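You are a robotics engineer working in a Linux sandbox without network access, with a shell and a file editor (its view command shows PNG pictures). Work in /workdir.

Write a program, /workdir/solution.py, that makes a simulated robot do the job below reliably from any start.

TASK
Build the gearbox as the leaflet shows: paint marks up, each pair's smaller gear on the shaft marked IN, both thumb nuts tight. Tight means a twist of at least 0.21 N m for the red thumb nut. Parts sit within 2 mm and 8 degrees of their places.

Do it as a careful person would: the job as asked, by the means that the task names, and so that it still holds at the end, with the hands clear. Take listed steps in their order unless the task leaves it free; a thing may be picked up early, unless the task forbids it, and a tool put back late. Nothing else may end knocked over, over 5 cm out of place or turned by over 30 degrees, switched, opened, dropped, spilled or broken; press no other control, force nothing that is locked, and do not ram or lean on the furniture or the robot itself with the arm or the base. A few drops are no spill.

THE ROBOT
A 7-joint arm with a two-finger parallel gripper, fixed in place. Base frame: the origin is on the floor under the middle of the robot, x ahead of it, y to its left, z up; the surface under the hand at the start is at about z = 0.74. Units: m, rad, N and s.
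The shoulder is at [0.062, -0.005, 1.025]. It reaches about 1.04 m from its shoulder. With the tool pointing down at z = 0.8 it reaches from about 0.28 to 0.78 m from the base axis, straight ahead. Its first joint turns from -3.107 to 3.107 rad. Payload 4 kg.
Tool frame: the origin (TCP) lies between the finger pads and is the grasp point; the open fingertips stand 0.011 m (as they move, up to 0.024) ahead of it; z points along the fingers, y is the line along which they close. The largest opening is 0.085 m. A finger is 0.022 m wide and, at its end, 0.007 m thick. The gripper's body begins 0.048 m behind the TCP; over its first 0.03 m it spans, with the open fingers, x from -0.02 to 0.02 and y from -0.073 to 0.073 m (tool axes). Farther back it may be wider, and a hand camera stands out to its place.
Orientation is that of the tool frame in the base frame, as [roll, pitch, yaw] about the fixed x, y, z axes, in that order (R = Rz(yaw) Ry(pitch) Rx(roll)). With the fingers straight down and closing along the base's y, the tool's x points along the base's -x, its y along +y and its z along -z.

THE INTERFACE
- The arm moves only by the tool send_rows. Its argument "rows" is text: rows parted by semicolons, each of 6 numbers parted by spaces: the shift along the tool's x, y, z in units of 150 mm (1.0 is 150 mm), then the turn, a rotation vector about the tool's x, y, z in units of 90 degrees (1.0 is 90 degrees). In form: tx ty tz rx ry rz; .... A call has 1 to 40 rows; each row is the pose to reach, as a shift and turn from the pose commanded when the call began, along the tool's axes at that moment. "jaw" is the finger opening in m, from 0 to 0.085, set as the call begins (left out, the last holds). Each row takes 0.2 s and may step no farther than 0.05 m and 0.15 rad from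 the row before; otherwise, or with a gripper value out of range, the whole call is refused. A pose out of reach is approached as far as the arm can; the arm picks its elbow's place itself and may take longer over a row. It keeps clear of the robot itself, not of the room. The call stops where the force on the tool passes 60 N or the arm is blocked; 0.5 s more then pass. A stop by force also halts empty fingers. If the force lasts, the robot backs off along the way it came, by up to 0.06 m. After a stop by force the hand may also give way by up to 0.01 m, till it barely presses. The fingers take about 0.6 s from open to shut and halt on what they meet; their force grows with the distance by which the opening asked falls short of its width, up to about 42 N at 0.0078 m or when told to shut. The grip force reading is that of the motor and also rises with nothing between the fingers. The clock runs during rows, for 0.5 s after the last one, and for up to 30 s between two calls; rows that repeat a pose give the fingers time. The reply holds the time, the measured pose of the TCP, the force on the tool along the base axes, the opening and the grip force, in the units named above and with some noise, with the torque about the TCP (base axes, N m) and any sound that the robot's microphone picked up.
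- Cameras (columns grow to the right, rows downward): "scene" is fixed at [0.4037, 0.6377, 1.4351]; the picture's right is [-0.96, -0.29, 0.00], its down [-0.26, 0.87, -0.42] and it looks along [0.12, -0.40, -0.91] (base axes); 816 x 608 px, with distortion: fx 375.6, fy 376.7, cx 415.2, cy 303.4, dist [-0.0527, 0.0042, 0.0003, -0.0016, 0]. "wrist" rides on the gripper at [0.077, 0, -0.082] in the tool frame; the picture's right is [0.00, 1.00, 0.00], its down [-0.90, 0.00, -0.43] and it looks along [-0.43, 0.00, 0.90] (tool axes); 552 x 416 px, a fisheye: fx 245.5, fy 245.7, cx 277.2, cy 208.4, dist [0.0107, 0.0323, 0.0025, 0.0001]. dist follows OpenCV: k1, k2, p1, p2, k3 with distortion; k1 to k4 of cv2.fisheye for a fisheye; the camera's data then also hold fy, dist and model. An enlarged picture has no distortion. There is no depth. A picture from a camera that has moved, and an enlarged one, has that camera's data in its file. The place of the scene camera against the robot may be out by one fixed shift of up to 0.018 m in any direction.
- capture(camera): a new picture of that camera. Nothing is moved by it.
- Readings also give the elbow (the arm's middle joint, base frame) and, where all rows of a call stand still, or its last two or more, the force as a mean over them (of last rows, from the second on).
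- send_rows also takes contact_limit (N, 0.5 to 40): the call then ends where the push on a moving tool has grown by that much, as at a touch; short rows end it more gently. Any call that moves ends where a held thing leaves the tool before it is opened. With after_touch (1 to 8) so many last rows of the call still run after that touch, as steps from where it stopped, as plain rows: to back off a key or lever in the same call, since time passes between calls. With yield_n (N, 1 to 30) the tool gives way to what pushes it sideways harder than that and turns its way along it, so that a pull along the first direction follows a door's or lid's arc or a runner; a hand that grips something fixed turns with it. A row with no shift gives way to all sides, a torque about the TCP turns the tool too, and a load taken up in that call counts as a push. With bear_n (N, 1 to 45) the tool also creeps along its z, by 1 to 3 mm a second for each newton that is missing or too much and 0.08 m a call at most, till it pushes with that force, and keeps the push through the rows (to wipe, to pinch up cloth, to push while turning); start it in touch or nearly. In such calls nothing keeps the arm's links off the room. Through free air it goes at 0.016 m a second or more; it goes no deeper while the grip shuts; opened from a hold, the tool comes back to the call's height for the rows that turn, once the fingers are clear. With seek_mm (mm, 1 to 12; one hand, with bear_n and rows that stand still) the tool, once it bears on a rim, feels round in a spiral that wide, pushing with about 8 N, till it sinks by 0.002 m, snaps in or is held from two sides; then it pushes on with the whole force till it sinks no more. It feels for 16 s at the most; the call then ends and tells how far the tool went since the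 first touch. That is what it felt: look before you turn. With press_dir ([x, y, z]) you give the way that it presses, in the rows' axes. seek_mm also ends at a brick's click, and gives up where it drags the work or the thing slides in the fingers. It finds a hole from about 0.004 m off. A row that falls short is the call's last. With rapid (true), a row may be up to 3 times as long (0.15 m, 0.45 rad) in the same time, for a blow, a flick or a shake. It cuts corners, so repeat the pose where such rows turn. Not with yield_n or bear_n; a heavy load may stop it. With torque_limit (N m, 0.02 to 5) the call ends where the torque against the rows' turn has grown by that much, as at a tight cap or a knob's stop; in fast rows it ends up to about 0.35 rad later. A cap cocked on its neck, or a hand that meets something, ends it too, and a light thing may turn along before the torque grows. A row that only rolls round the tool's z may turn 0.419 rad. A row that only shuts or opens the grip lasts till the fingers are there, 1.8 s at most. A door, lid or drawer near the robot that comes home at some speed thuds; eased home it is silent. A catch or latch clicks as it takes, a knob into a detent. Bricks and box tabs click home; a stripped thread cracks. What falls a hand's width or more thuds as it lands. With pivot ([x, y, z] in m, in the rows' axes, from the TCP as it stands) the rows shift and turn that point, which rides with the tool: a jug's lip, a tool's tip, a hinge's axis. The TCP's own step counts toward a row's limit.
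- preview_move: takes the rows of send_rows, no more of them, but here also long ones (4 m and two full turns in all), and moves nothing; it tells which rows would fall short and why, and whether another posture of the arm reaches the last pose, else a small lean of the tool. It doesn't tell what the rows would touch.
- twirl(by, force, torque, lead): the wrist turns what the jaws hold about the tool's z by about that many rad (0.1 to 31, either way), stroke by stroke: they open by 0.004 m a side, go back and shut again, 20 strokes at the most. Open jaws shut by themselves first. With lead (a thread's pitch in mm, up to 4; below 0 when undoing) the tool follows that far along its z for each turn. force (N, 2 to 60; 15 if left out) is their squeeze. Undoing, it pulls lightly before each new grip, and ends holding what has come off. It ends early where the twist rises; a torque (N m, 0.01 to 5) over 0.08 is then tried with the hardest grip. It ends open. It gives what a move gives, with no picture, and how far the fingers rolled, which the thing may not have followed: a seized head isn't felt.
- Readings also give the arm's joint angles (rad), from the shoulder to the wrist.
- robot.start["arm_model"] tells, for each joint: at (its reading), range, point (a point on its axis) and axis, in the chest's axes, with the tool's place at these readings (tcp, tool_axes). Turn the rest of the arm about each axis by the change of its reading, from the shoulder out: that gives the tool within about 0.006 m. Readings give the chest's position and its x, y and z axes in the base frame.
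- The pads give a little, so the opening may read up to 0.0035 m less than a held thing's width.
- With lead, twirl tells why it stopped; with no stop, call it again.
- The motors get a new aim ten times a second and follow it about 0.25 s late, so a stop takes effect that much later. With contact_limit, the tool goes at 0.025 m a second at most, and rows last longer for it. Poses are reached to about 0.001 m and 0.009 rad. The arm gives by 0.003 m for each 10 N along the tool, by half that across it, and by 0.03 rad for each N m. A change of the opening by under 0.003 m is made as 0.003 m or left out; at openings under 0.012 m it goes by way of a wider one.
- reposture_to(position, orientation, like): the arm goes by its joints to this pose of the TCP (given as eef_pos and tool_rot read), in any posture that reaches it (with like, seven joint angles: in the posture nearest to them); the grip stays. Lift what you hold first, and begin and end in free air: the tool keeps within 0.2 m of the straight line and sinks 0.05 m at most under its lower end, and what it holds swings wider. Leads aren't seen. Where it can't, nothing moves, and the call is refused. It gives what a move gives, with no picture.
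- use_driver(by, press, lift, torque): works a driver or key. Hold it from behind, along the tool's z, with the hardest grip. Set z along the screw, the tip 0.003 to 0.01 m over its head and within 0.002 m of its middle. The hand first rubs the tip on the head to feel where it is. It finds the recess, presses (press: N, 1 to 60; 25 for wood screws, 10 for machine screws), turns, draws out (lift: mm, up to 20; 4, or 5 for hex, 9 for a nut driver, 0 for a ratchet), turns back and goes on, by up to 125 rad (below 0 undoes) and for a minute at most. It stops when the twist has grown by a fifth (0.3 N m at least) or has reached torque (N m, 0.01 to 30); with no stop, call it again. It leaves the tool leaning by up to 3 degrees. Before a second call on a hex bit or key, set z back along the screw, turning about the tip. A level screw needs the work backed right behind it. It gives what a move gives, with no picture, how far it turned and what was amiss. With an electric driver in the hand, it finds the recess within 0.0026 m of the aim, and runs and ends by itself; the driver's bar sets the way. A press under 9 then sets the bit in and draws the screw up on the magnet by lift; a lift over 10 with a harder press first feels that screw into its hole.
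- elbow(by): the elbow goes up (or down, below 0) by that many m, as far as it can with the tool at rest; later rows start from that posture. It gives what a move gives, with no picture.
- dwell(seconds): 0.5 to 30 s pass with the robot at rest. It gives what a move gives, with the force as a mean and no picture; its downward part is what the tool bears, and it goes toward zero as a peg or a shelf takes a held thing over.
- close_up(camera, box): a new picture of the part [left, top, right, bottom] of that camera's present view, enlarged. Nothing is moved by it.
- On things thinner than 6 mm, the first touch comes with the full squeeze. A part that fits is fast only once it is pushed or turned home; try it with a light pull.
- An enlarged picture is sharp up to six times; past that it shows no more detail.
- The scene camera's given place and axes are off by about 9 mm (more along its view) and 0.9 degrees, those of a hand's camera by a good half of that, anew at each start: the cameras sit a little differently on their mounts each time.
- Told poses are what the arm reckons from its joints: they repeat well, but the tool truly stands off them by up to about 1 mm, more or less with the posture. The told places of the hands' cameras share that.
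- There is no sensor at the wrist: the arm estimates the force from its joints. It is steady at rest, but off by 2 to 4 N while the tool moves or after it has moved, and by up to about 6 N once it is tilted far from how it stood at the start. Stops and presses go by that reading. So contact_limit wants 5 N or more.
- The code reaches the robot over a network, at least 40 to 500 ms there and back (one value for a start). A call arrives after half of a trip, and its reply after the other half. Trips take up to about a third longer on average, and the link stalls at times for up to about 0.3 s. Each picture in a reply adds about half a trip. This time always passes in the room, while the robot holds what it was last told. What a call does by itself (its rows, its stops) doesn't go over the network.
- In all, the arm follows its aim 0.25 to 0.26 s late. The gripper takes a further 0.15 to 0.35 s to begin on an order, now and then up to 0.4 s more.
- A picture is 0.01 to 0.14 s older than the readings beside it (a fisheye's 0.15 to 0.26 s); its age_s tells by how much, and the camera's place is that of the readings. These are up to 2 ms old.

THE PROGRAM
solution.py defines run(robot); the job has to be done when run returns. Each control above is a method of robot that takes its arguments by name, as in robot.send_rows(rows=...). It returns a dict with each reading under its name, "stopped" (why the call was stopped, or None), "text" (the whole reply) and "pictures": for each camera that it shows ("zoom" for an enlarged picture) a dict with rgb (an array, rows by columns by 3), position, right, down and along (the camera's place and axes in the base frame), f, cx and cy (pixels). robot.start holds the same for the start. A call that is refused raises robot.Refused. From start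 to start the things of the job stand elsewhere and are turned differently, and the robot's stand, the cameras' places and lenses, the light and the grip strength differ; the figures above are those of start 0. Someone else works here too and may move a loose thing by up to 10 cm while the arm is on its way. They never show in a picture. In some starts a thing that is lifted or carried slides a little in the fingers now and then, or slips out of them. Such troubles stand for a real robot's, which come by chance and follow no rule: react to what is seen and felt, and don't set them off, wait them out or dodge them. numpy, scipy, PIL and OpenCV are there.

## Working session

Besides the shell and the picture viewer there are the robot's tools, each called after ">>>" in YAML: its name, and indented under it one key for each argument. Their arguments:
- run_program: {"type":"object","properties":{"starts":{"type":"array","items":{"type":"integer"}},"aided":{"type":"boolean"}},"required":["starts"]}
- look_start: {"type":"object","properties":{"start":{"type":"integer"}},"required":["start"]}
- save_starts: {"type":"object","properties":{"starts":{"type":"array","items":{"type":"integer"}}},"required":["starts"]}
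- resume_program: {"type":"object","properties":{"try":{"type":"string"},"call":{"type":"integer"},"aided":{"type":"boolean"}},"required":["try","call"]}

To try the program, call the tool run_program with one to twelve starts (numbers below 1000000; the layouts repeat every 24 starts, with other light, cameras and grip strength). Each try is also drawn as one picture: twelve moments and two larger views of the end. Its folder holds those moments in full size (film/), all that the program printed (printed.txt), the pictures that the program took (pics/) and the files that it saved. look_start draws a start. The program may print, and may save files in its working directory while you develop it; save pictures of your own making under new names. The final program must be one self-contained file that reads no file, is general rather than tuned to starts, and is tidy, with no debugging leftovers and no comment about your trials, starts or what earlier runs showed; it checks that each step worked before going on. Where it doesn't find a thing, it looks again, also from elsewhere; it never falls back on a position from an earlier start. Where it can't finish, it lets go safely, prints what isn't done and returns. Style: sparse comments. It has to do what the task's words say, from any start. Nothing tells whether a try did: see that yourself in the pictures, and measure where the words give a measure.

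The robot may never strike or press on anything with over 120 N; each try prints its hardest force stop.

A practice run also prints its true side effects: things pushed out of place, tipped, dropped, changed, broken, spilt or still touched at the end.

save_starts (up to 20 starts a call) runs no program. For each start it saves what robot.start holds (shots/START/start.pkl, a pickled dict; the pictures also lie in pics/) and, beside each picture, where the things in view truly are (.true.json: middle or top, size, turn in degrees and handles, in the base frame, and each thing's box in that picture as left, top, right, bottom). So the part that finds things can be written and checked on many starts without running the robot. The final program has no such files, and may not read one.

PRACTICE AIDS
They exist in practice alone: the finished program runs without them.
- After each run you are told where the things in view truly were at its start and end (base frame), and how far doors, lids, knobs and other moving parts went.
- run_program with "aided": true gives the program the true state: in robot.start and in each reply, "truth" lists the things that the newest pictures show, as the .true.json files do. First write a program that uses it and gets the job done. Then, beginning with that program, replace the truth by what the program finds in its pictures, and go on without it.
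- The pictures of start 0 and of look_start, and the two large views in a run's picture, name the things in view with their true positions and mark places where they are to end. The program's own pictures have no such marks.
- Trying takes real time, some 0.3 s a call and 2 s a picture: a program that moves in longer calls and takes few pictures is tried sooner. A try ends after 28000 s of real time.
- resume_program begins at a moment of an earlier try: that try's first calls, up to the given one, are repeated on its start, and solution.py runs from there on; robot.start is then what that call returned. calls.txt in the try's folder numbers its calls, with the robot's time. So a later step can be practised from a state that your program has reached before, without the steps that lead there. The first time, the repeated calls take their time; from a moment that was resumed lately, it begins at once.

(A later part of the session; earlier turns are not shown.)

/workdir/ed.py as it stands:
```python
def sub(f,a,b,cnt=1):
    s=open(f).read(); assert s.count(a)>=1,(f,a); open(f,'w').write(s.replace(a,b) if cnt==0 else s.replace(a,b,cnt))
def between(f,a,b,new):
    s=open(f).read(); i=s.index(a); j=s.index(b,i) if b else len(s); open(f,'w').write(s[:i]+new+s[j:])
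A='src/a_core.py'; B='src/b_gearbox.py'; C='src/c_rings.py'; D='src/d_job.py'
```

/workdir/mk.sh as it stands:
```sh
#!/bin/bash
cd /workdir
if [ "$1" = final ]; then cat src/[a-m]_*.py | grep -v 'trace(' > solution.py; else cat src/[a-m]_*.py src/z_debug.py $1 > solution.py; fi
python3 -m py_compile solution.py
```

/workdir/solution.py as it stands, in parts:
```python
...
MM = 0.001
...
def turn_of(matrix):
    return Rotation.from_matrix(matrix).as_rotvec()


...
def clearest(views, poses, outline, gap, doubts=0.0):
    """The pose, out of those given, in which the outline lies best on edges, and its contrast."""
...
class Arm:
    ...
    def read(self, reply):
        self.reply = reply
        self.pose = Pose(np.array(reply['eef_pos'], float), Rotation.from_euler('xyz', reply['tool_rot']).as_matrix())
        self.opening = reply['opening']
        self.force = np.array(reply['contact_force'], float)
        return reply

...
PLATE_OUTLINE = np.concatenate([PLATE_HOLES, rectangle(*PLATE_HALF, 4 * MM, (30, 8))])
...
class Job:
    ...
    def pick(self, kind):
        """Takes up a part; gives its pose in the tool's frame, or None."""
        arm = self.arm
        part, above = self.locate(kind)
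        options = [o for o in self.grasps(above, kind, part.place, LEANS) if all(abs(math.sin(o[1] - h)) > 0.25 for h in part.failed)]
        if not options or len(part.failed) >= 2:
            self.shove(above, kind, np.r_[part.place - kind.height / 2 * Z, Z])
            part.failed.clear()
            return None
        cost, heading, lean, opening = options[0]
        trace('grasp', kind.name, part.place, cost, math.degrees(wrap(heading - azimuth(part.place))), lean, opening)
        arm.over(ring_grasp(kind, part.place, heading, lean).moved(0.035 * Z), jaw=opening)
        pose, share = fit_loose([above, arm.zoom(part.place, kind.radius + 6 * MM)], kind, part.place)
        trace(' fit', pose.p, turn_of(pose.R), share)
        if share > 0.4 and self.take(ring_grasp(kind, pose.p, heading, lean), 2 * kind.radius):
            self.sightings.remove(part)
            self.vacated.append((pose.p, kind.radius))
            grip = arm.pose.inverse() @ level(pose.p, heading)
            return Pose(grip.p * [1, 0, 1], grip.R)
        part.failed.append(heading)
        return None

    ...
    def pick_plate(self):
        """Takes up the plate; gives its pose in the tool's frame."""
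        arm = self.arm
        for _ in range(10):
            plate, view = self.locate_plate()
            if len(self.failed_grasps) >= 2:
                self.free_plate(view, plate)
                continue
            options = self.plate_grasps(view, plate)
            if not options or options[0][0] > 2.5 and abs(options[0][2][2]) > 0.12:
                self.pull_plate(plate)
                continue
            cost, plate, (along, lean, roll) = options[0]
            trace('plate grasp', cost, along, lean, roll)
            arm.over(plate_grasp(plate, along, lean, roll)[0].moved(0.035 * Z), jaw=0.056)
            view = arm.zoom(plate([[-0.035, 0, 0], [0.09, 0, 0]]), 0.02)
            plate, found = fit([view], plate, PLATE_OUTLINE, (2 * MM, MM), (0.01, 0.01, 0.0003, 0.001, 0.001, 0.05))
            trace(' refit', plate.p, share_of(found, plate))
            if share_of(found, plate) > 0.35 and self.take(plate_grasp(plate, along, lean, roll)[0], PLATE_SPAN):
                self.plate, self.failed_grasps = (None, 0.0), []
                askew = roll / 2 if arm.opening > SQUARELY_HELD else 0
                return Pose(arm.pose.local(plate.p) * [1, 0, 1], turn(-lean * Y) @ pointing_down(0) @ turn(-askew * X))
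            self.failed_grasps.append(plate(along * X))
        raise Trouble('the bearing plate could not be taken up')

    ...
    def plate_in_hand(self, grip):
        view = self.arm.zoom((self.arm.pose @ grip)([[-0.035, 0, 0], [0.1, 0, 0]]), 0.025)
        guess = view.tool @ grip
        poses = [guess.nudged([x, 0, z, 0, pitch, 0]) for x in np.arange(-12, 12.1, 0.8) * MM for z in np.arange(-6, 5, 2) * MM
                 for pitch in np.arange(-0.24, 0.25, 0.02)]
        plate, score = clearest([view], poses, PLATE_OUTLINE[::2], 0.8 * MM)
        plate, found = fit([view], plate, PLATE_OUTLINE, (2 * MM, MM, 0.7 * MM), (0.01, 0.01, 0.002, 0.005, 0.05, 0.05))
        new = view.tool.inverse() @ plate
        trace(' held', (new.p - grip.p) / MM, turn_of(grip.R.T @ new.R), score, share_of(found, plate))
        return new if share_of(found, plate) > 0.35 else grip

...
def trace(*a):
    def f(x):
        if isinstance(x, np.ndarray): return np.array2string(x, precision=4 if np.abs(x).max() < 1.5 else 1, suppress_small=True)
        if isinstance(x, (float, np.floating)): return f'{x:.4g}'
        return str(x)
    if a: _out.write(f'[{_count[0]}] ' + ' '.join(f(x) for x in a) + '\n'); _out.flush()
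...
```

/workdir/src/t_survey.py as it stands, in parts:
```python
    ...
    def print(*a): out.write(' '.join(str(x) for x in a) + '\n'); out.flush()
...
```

>>> resume_program:
  try: "040_start59"
  call: 423
  aided: true

```text
start 59: the program ran to its end; ended at 1171 s after 118 calls; force stops 0; side effects: none; picture: runs/041_start59/film.png
truly, at the start (base frame, m): gearbox end plate middle [0.551, 0.302, 0.806], turned -48.0 degrees; bronze bush middle [0.597, 0.067, 0.748], turned -45.0 degrees; bronze bush middle [0.672, 0.141, 0.748], turned 150.0 degrees; small red marked gear middle [0.2, 0.43, 0.75], turned -50.0 degrees; large red marked gear middle [0.432, 0.579, 0.746], turned -111.0 degrees; small yellow marked gear middle [0.244, 0.516, 0.75], turned -31.0 degrees; large yellow marked gear middle [0.373, 0.405, 0.75], turned -48.0 degrees; small green marked gear middle [0.32, 0.345, 0.75], turned -48.0 degrees; large green marked gear middle [0.113, 0.444, 0.746], turned 92.0 degrees; small blue marked gear middle [0.168, 0.512, 0.75], turned 106.0 degrees; large blue marked gear middle [0.374, 0.527, 0.75], turned -48.0 degrees; white marked gear middle [0.299, 0.463, 0.75], turned 45.0 degrees; white marked gear middle [0.434, 0.46, 0.75], turned -48.0 degrees; black spacer middle [0.64, 0.025, 0.75], turned -45.0 degrees; black spacer middle [0.779, 0.047, 0.75], turned 43.0 degrees; bearing plate middle [0.803, 0.183, 0.758], turned -127.0 degrees
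truly, at the end (base frame, m): gearbox end plate middle [0.656, 0.135, 0.806], turned -33.0 degrees; small red marked gear middle [0.64, 0.146, 0.779], turned -115.0 degrees; large red marked gear middle [0.673, 0.125, 0.779], turned 49.0 degrees; small yellow marked gear middle [0.64, 0.146, 0.791], turned 157.0 degrees; large yellow marked gear middle [0.673, 0.125, 0.791], turned -58.0 degrees; small green marked gear middle [0.64, 0.146, 0.803], turned -57.0 degrees; large green marked gear middle [0.673, 0.125, 0.803], turned 47.0 degrees; small blue marked gear middle [0.64, 0.146, 0.815], turned -60.0 degrees; large blue marked gear middle [0.673, 0.125, 0.815], turned -63.0 degrees; white marked gear middle [0.673, 0.125, 0.827], turned 27.0 degrees; white marked gear middle [0.64, 0.146, 0.827], turned 144.0 degrees; black spacer middle [0.64, 0.146, 0.839], turned -55.0 degrees; black spacer middle [0.673, 0.124, 0.839], turned -10.0 degrees; bearing plate middle [0.657, 0.135, 0.852], turned -33.0 degrees; small ball bearing middle [0.815, -0.122, 0.75], turned -34.0 degrees; small ball bearing middle [0.958, -0.142, 0.746], turned -19.0 degrees
```

```bash
cd /workdir && cut -c1-190 runs/041_start59/out.txt | grep -v seen
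```

```text
[7] squares 0.7412
[19] mount [ 0.003   0.0021  0.0016 -0.0043 -0.007  -0.0009] [0.6565 0.1351 0.7517] -33 0.0007121 0.3223 5
[45] plate [0.8729 0.1285 0.764 ] 0.7281
[47]  watch [0.2281 0.2341 0.    ] 0.0001298 0.8133
[51] plate [0.8737 0.1295 0.7515] [-0.0066  0.0005  0.    ] 146.3 0.6928 1
[51] plate grasp 2.079 0 0.55 0
[53]  refit [0.874  0.1294 0.7517] 0.7857
[55]  down [ 0.6  0.6 10.3] stop [-3.6  0.5  2.1]
[59] plate [0.874  0.1293 0.7523] [-0.0062 -0.0012 -0.    ] 146.4 0.9664 1
[59] plate grasp 2.559 -0.02 0.45 0
[61]  refit [0.8738 0.1294 0.752 ] 0.7755
[63]  down [0.1 0.7 9.6] stop [-1.8 -0.4  1.1]
[67] plate [0.874  0.1293 0.7517] [-0.0075  0.0006  0.    ] 146.3 0.9658 1
[67] SHOVE plate [ 0.0139  0.0208 -0.    ]
[67]  touching 0.5172
[70]  shoved [18.3 17.8 -0.8] [-3.5 -4.3 14. ] None
[75] plate [0.8876 0.1486 0.7517] [ 0.0086  0.0001 -0.    ] -32.56 0.9698 0.9974
[75] plate grasp 2.048 0 0.6 0
[77]  refit [0.8876 0.1484 0.7516] 0.7908
[79]  down [-0.3877 -0.0943 -0.4568] None [-2.1  0.8  0.2]
[80]  shut 0.044 32.7 [-2.   0.  -0.2]
[80] DROP fake move [0.6471 0.1891 0.7517] -0.7669
[80]  route [62, 98, 116, 142, 168, 169, 169, 169, 169, 161]
[82]  lowered [ 0.5994  0.4564 -1.0772] [ 0.0013 -0.002  -0.0002]  [-0.8 -0.4  0.3]
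[87] LOST plate [0.8772 0.1544 0.764 ] 0.0556
[92]  watch [ 0.5334 -0.9999  0.    ] -0.02688 0.241
[100]  box again [ 44.4 -32.5   0. ] 0.1915 0.7372 0.784
[102]  watch [-0.0123  0.0715  0.    ] 2.921e-05 0.8193
[106] plate [0.8876 0.1481 0.7518] [-0.0073 -0.0008 -0.    ] 147.2 0.6591 1
[106] plate grasp 2.047 0 0.6 0
[108]  refit [0.8877 0.1478 0.7517] 0.7602
[110]  down [ 0.0265  0.1689 -0.539 ] None [-2.2  0.6  2.5]
[111]  shut 0.044 31.2 [-4.2  0.   3.4]
[111]  route [58, 91, 116, 116, 142, 169, 169, 169, 169, 161]
[113]  lowered [ 0.2498 -0.2668  0.6637] [ 0.0013 -0.004   0.0003]  [-3.1  0.7  3.7]
[117]  plate seat [ 0.4812 -0.4495  0.632 ] [-0.0089  0.0002 -0.0025] 0.9235
[117] DONE
[118] END
```

View /workdir/runs/041_start59/film.png

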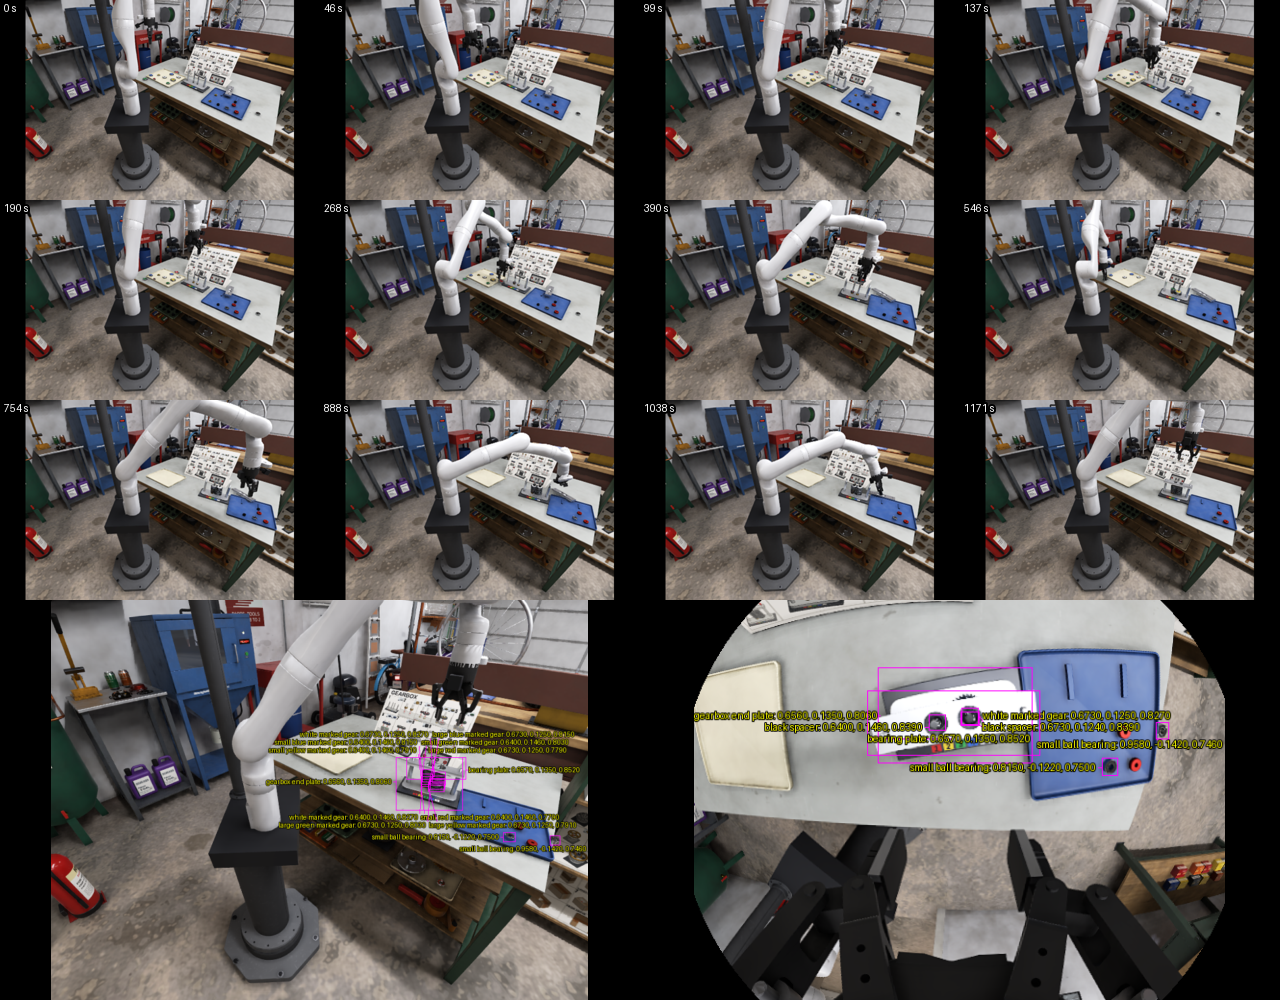

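```bash
cd /workdir && grep -vE "seen |fresh" runs/040_start59/out.txt | sed -n 1,130p | cut -c1-190; awk '$2>255 && $2<400' runs/040_start59/calls.txt | tr '\n' ';'
```

```text
[4] squares 0.7229
[16] mount [ 0.0031  0.0023  0.0006 -0.0049 -0.0074  0.0012] [0.5511 0.3016 0.7526] -47.89 0.00119 0.2976 6
[42] plate [0.8032 0.1815 0.764 ] 0.8476
[44]  watch [-0.2873  0.191   0.    ] -0.0002777 0.8313
[46] grasp bronze bush [0.6717 0.1411 0.751 ] 0.1739 -55 0 0.029
[48]  fit [0.6721 0.1408 0.7543] [ 0.0008  0.0015 -0.    ] 0.8229
[50]  down [-0.1155  0.4672 -0.0043] None [-0.9  1.6  0.6]
[51]  shut 0.0196 34.4 [-0.9  1.6  0.2]
[51] DROP fake move [0.5189 0.2916 0.7526] -0.907
[51]  route [55, 55, 55, 75, 96, 96, 96, 96, 133, 169, 169, 169, 163]
[52]  entered [-0.1287  0.427   0.0816] [-1.9 -0.2  0.2]
[53]  lowered [ -0.5   0.2 -38.8] [-0.2  0.4 14.1] stopped in row 15: the force on the tool changed b [-4.7  0.8  3.8]
[63]  box again [12.1 31.6  0. ] 0.07035 0.7349 0.851
[65]  HELD [ 0.111   0.0164 -0.2463] [0. 0. 0.] 0.8438
[66]  entered [0.1 0.1 7.3] [-3.9 -1.   0.5]
[67]  lowered [  0.1   0.3 -52.7] [ 0.3908  0.1301 -0.0425]  [-1.4  0.   0.7]
[70]  seat bronze bush [-0.  -0.   0.5] 0.7599 [121.6  93.6  39.4]
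[72]  watch [-0.0184 -0.1832  0.    ] 0.0003091 0.8193
[74] grasp bronze bush [0.5976 0.0672 0.751 ] 0.1258 -40 0 0.029
[76]  fit [0.5976 0.0666 0.7545] [-0.0003  0.0003 -0.    ] 0.7812
[78]  down [-0.1012  0.3955  0.2384] None [-1.  -0.9  1.7]
[79]  shut 0.0196 33.8 [-1.3 -0.9  1.8]
[79]  route [55, 76, 96, 96, 96, 133, 169, 169, 169, 163]
[80]  entered [-0.0855  0.1393 -0.3609] [ 0.6 -0.8  1.1]
[81]  lowered [ -0.3  -0.1 -54.1] [-0.2855  0.2393 -0.9827]  [-0.8 -0.5 -0.1]
[85]  seat bronze bush [0.3 0.3 1.5] 0.7418 [123.9  95.9  41.7]
[87]  watch [ 0.142  -0.2922  0.    ] 0.0008831 0.8434
[89] grasp small red gear [0.2    0.4302 0.754 ] 0.7164 -30 0 0.0378
[91]  fit [0.1998 0.4305 0.7572] [ 0.0318 -0.0039 -0.0001] 0.6875
[93]  down [ 0.2632  0.4248 -0.7093] None [-0.5  0.   1.1]
[94]  shut 0.028 32.6 [-0.4  0.2  1.5]
[94]  route [54, 54, 54, 54, 54, 76, 76, 76, 96, 96, 96, 96, 132, 168, 168, 168, 162]
[95]  entered [-0.255  -0.1105  0.0348] [ 0.   1.5 -0.2]
[96]  lowered [  0.1  -0.  -49.4] [ 0.045  -0.1105 -0.4626]  [-0.6  2.7  0.8]
[100]  seat small red gear [0.3059 0.2577 1.    ] 0.9114 [146.9  34.1  31.8]
[102]  watch [-0.0159 -0.1132  0.    ] -0.0001421 0.8253
[104] grasp large red gear [0.4322 0.579  0.754 ] 0.8483 -15 0.18 0.0666
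[106]  fit [0.4325 0.5785 0.7524] [-0.0243  0.0143 -0.    ] 0.8542
[108]  down [-0.2393  0.4651 -0.5281] None [-1.8  0.6  0.8]
[109]  shut 0.0568 34.1 [-2.1  0.6  1.9]
[109] DROP fake move [0.6184 0.3108 0.7526] -1.006
[109]  route [53, 53, 53, 53, 54, 65, 69, 70, 94, 94, 94, 99, 133, 167, 167, 167, 167, 160]
[110] STOP send_rows stopped in row 12: the held thing left the tool; the commanded pose is now the measured one
[111] LOST large red gear [0.516  0.291  0.8362] [-38.2 -97.1  83.6] 0.0472
[120] FALLEN large red gear [0.4509 0.3611 0.758 ] 0.6329 [ 0.4423  0.3665  0.7558  0.2291 -0.2674  0.936 ] [-141.4 -119.     3.2]
[120]  fallen grasp 0.8515 -90 0 0.0666
[123]  down [-0.35    0.4336 -0.047 ] None [-1.1  0.   1. ]
[124]  shut 0.0573 35 [-1.1  0.   1.3]
[124]  route [60, 60, 58, 56, 54, 52, 48]
[127]  set down 0.3593 [-6.1 10.4 26.8] 0.0573 [1.056, 0.908, 0.737, 1.648, -0.276, 0.806, -1.499] stopped in row 2: the force on the tool changed by as much as was asked; the commanded pose
[137] FALLEN large red gear [0.5174 0.1966 0.758 ] 0.5532 [ 0.5089  0.1947  0.7583 -0.4349  0.0471  0.8993] [  39.4 -154.7    5.6]
[137]  fallen grasp 0.5905 -20 0 0.0666
[140]  down [ 0.2258 -0.4617 -0.1083] None [-0.7  0.1  1.3]
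[141]  shut 0.0573 31.4 [-1.1  0.4  1.4]
[141]  route [62, 62, 61, 61, 60, 58, 57, 55, 54, 52, 51, 49]
[144]  set down -0.4474 [-3.6 21.1 42.5] 0.0573 [0.464, 0.798, 0.492, 1.681, -0.906, 1.018, -0.597] stopped in row 3: the force on the tool changed by as much as was asked; the commanded pos
[154] FALLEN large red gear [0.5239 0.2006 0.758 ] 0.6279 [ 0.5227  0.202   0.746  -0.0042 -0.0167  0.9999] [  40.6 -139.1   -6.6]
[156] grasp large red gear [0.5227 0.2015 0.754 ] 0.3784 -65 0 0.0666
[158]  fit [0.5228 0.2017 0.7528] [ 0.0052  0.0151 -0.    ] 0.875
[160]  down [-0.1771 -0.2741 -0.0783] None [-0.4 -0.3  1.1]
[161]  shut 0.0568 34.4 [-0.4 -0.2  1.8]
[161]  route [59, 96, 96, 130, 164, 164, 164, 158]
[162]  entered [-0.0893  0.8515 -0.2004] [-1.8 -1.6 -0.3]
[163]  lowered [  0.4   0.2 -45.7] [ 0.4107 -0.2485 -0.7626]  [-0.2 -0.4 -0.4]
[173]  box again [169.  -63.3   0. ] 0.4217 0.5607 0.8259
[175]  HELD [-0.078  -0.0926  0.0114] [0. 0. 0.] 0.9062
[176]  entered [0.2 0.1 8.6] [-2.6 -0.4 -0.4]
[177]  lowered [  0.2  -0.1 -45. ] [ 0.0959 -0.1892 -0.0626]  [ 1.8 -1.6 -2.8]
[180]  seat large red gear [-0.3059 -0.2577 -0.5   ] 0.8479 [156.1  42.4  41.6]
[182]  watch [ 0.0329 -0.1325  0.    ] 0.000506 0.8012
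[190]  box again [ 0.1975 -0.0738  0.    ] 0.0002112 0.737 0.8324
[192]  watch [-0.2455 -0.1607  0.    ] 0.0006387 0.8012
[196] grasp small yellow gear [0.2447 0.5161 0.754 ] 0.1295 65 0 0.0414
[198]  fit [0.2446 0.5156 0.7563] [0.0154 0.0103 0.    ] 0.5833
[200]  down [-0.1629  0.2065 -0.0303] None [-0.8 -0.9  1.2]
[201]  shut 0.0316 28.7 [-0.9 -1.1  1.4]
[201]  route [54, 54, 54, 54, 54, 54, 54, 54, 54, 54, 54, 54, 54, 54, 76, 76, 76, 76, 96, 96, 96, 132, 168, 168, 168, 168, 162]
[202]  entered [-0.3311 -0.2403 -0.6381] [ 0.   1.3 -0.3]
[203]  lowered [ -0.4  -0.5 -48.8] [-0.5311 -0.2403  0.5775]  [-1.   2.   1.5]
[207]  seat small yellow gear [0.3 0.3 2.5] 0.8769 [135.9 112.   36.5]
[209]  watch [-0.2113  0.0337  0.    ] 0.000395 0.7952
[213] grasp large yellow gear [0.373  0.4052 0.754 ] 0.194 -75 0 0.063
[215]  fit [0.3731 0.4052 0.757 ] [ 0.0031  0.0072 -0.    ] 0.9583
[217]  down [-0.5851 -0.4963  0.3177] None [0.  0.8 0.5]
[218]  shut 0.0536 32.3 [-0.1  1.8  1.1]
[218]  route [51, 51, 51, 51, 64, 76, 76, 96, 96, 96, 96, 131, 165, 165, 165, 159]
[219]  entered [ 0.0703 -0.2828  0.8214] [-2.4 -1.5 -0.8]
[220]  lowered [ -0.1  -0.3 -46.6] [-0.3297 -0.1828 -0.2629]  [-1.3  0.8  0.7]
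[224]  seat large yellow gear [-0.3059 -0.2577 -0.5   ] 0.8599 [177.  151.7  45.5]
[226]  watch [-0.2733 -0.1041  0.    ] 0.0007741 0.8072
[228] grasp small green gear [0.3205 0.3442 0.754 ] 0.1888 -75 0 0.045
[230]  fit [0.3204 0.3442 0.7569] [0.0097 0.006  0.    ] 0.8194
[232]  down [ 0.427   0.274  -0.5221] None [-1.2  0.2  0.6]
[233]  shut 0.0351 29.5 [-1.   0.3  0.8]
[233]  route [54, 54, 54, 54, 54, 75, 96, 96, 96, 132, 168, 168, 168, 162]
[234]  entered [-0.2947 -0.2366  0.4619] [-0.6 -0.5  2. ]
[235]  lowered [  0.3  -0.  -49.1] [ 0.2053 -0.2366 -0.3032]  [-0.9 -0.3 -0.5]
[239]  seat small green gear [ 0.2577 -0.3059  0.5   ] 0.7568 [37.5 96.6 49.8]
[241]  watch [-0.1335  0.0243  0.    ] 0.0005319 0.8193
[243] grasp large green gear [0.1137 0.4446 0.754 ] 0.3736 -70 0 0.0594
[245]  fit [0.1134 0.4442 0.7529] [-0.0062  0.0044 -0.    ] 0.776
[247]  down [-0.4171  0.1503 -0.1507] None [0.  0.8 2.6]
[248]  shut 0.0496 32.7 [-0.1  1.4  2.8]
[248] DROP fake move [0.7073 0.0822 0.7526] -0.7318
[248]  route [52, 52, 52, 52, 52, 52, 52, 52, 52, 52, 52, 52, 52, 74, 96, 96, 96, 131, 166, 166, 166, 159]
[249]  entered [0.3 0.4 2.6] [ 0.  -0.8  1.5]
[249]  lowered [ 0.   0.5 10.6] [ 0.3  0.4 57.1]  [ 0.  -0.8  1.5]
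[259]  box again [-73.1   4.1   0. ] 0.1482 0.7294 0.8222
[261]  HELD [ 0.4582 -0.0199  0.2779] [0. 0. 0.] 0.9479
[262]  entered [ 0.  -0.4  7.6] [-1.3  0.4 -0.8]
[263]  lowered [  0.5  -0.1 -46.6] [ 0.3405 -0.3044  0.2374]  [ 0.  -0.8  0.8]
[266]  seat large green gear [-0.3059 -0.2577 -0.    ] 0.8519 [ 51.7 140.6  71.4]
[268]  watch [-0.3835 -0.1144  0.    ] 0.0004908 0.8133
[270] grasp small blue gear [0.1682 0.5121 0.754 ] 0.161 55 0 0.0486
[272]  fit [0.1686 0.5118 0.7563] [ 0.0251 -0.0039  0.    ] 0.6667
[274]  down [-0.0969 -0.3541 -0.1369] None [-0.9  1.7  0.4]
[275]  shut 0.0388 37 [-1.1  2.2  0.5]
[275]  route [54, 54, 54, 54, 54, 54, 54, 54, 54, 54, 54, 54, 54, 54, 76, 76, 76, 96, 96, 96, 96, 96, 132, 168, 168, 168, 168, 161]
[276]  entered [ 0.1484  0.3266 -0.3196] [-0.5  0.4  1. ]
[277]  lowered [ -0.2   0.3 -48.7] [ 0.0484  0.4266 -0.1225]  [-1.8  1.1  2.4]
[281]  seat small blue gear [ 0. -0.  0.] 0.7777 [ 34.7  64.5 140. ]
[283]  watch [-0.414  -0.2355  0.    ] 2.429e-06 0.8072
[285] grasp large blue gear [0.374  0.5267 0.754 ] 0.2012 -80 0 0.0558
[287]  fit [0.3739 0.5269 0.7569] [-0.0002  0.0029  0.    ] 0.875
[289]  down [-0.0568 -0.1278  0.2638] None [-1.   0.3  0.9]
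[290]  shut 0.0461 30.6 [-0.6  0.8  1.8]
[290]  route [53, 53, 53, 53, 53, 53, 53, 76, 76, 96, 96, 96, 96, 131, 167, 167, 167, 160]
[291]  entered [ 0.6  0.4 -2. ] [-2.5 -0.9 -1.5]
[292]  lowered [ -0.    0.2 -42.8] [ 0.1601  0.2077 -1.2944]  [-0.8 -1.4 -1.9]
[296]  seat large blue gear [-0.3059 -0.2577  0.    ] 0.8299 [ 39.3  75.3 160.5]
119 256.5 s send_rows;120 256.9 s close_up;121 268.2 s send_rows;122 269.3 s send_rows;123 271.2 s send_rows;124 272.8 s send_rows;125 275.2 s send_rows;126 276.6 s send_rows;127 277.9 s send_rows;128 279.7 s send_rows;129 281.0 s send_rows;130 286.3 s send_rows;131 286.7 s close_up;132 289.8 s send_rows;133 290.2 s close_up;134 293.6 s send_rows;135 294.0 s close_up;136 296.6 s send_rows;137 297.0 s close_up;138 308.4 s send_rows;139 309.5 s send_rows;140 311.5 s send_rows;141 313.0 s send_rows;142 316.6 s send_rows;143 317.9 s send_rows;144 319.4 s send_rows;145 321.2 s send_rows;146 322.5 s send_rows;147 327.6 s send_rows;148 328.0 s close_up;149 331.1 s send_rows;150 331.5 s close_up;151 334.9 s send_rows;152 335.3 s close_up;153 338.0 s send_rows;154 338.4 s close_up;155 348.5 s send_rows;156 348.9 s close_up;157 354.3 s send_rows;158 354.7 s close_up;159 356.2 s send_rows;160 358.1 s send_rows;161 359.6 s send_rows;162 362.6 s send_rows;163 366.3 s send_rows;164 366.7 s close_up;165 368.5 s send_rows;166 373.0 s send_rows;167 373.4 s close_up;168 378.2 s send_rows;169 378.7 s close_up;170 382.0 s send_rows;171 382.4 s close_up;172 386.0 s send_rows;173 386.4 s close_up;174 389.5 s send_rows;175 389.9 s close_up;176 391.8 s send_rows;177 396.0 s send_rows;178 397.5 s send_rows;
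```

```bash
cd /workdir && cat > p.py <<'EOF'
from ed import *
sub(D,"""        cost, heading, lean, opening = options[0]
        trace('grasp', kind.name, part.place, cost,""","""        _, heading, lean, opening = options[0]
        trace('grasp', kind.name, part.place, options[0][0],""")
sub(D,"""        cost, heading, lean, opening = options[0]
        trace(' fallen grasp', cost,""","""        _, heading, lean, opening = options[0]
        trace(' fallen grasp', options[0][0],""")
sub(D,"""            cost, plate, (along, lean, roll) = options[0]
            trace('plate grasp', cost,""","""            _, plate, (along, lean, roll) = options[0]
            trace('plate grasp', options[0][0],""")
sub(D,"plate, score = clearest([view], poses, PLATE_OUTLINE[::2], 0.8 * MM)","plate, _ = clearest([view], poses, PLATE_OUTLINE[::2], 0.8 * MM)")
sub(D,"turn_of(grip.R.T @ new.R), score, share_of","turn_of(grip.R.T @ new.R), share_of")
EOF
python3 p.py && ./mk.sh final && wc solution.py && (python3 -m pyflakes solution.py || true); python3 - <<'EOF'
import ast,re
src=open('/workdir/solution.py').read()
t=ast.parse(src)
# unused locals / globals
names=[n.id for n in ast.walk(t) if isinstance(n,ast.Name) and isinstance(n.ctx,ast.Load)]+[n.attr for n in ast.walk(t) if isinstance(n,ast.Attribute) and isinstance(n.ctx,ast.Load)]
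for n in ast.walk(t):
    if isinstance(n,(ast.FunctionDef,ast.ClassDef)) and n.name not in names and not n.name.startswith('__'): print('unused def',n.name)
for n in t.body:
    if isinstance(n,ast.Assign):
        for m in ast.walk(n):
            if isinstance(m,ast.Name) and isinstance(m.ctx,ast.Store) and m.id not in names: print('unused global',m.id)
for f in ast.walk(t):
    if isinstance(f,ast.FunctionDef):
        st={m.id for m in ast.walk(f) if isinstance(m,ast.Name) and isinstance(m.ctx,ast.Store)}|{a.arg for a in f.args.args}
        ld={m.id for m in ast.walk(f) if isinstance(m,ast.Name) and isinstance(m.ctx,ast.Load)}
        for u in st-ld-{'_','self'}: print('unused local',f.name,u)
for n in ast.walk(t):
    if isinstance(n,ast.Attribute) and isinstance(n.ctx,ast.Store) and n.attr not in names: print('unused attr',n.attr)
print(max(len(l) for l in src.split('\n')), sum(len(l)>130 for l in src.split('\n')))
print([l for l in src.split('\n') if '#' in l and '---' not in l])
EOF
grep -n "print\|open(" solution.py
```

```text
 1620 10105 80370 solution.py
140 7
['            # The commanded pose is not told, so its estimate is drawn toward the measured one.', "# Its frame: origin in the middle of the dark base's top, x from IN to OUT, the numbered squares at -y.", "# A part's frame has its origin in the middle of its top face. Circles are edges as radius and height in mm, on the top", '# or on the underside; face is the band that shows the paint; a boss has a radius and a height, below 0 if underneath.', '    # One picture tells distance and a slight tip poorly, so these count only as far as the part has plainly moved.', '# Its frame: origin in the middle of its top face, x along it.', "# Such a pose is a row of the part's middle and of the unit vector out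 of its top face.", '    # The plain side has fewer edges, and these fit the side with the boss as well.', '                # A drawing on the leaflet does not keep its place when seen from elsewhere.', '            # A part that cannot be turned far enough in one go is stood squarely on its edge.', '                # A plate that is held by its edges only is laid down flat and taken anew.']
1008:            if not found() and self.built < PILLAR_TOP and self.plate[0] and not self.in_the_open(self.plate[0].p):
1499:    def in_the_open(self, place):
1563:            if arm.opening > SQUARELY_HELD and not self.in_the_open(arm.pose.p):
1618:        print('Not done:', trouble)
python3.13: No module named pyflakes
```

```bash
cd /workdir && cp solution.py tmp/sol_042_final.py
```

```text
(no output)
```

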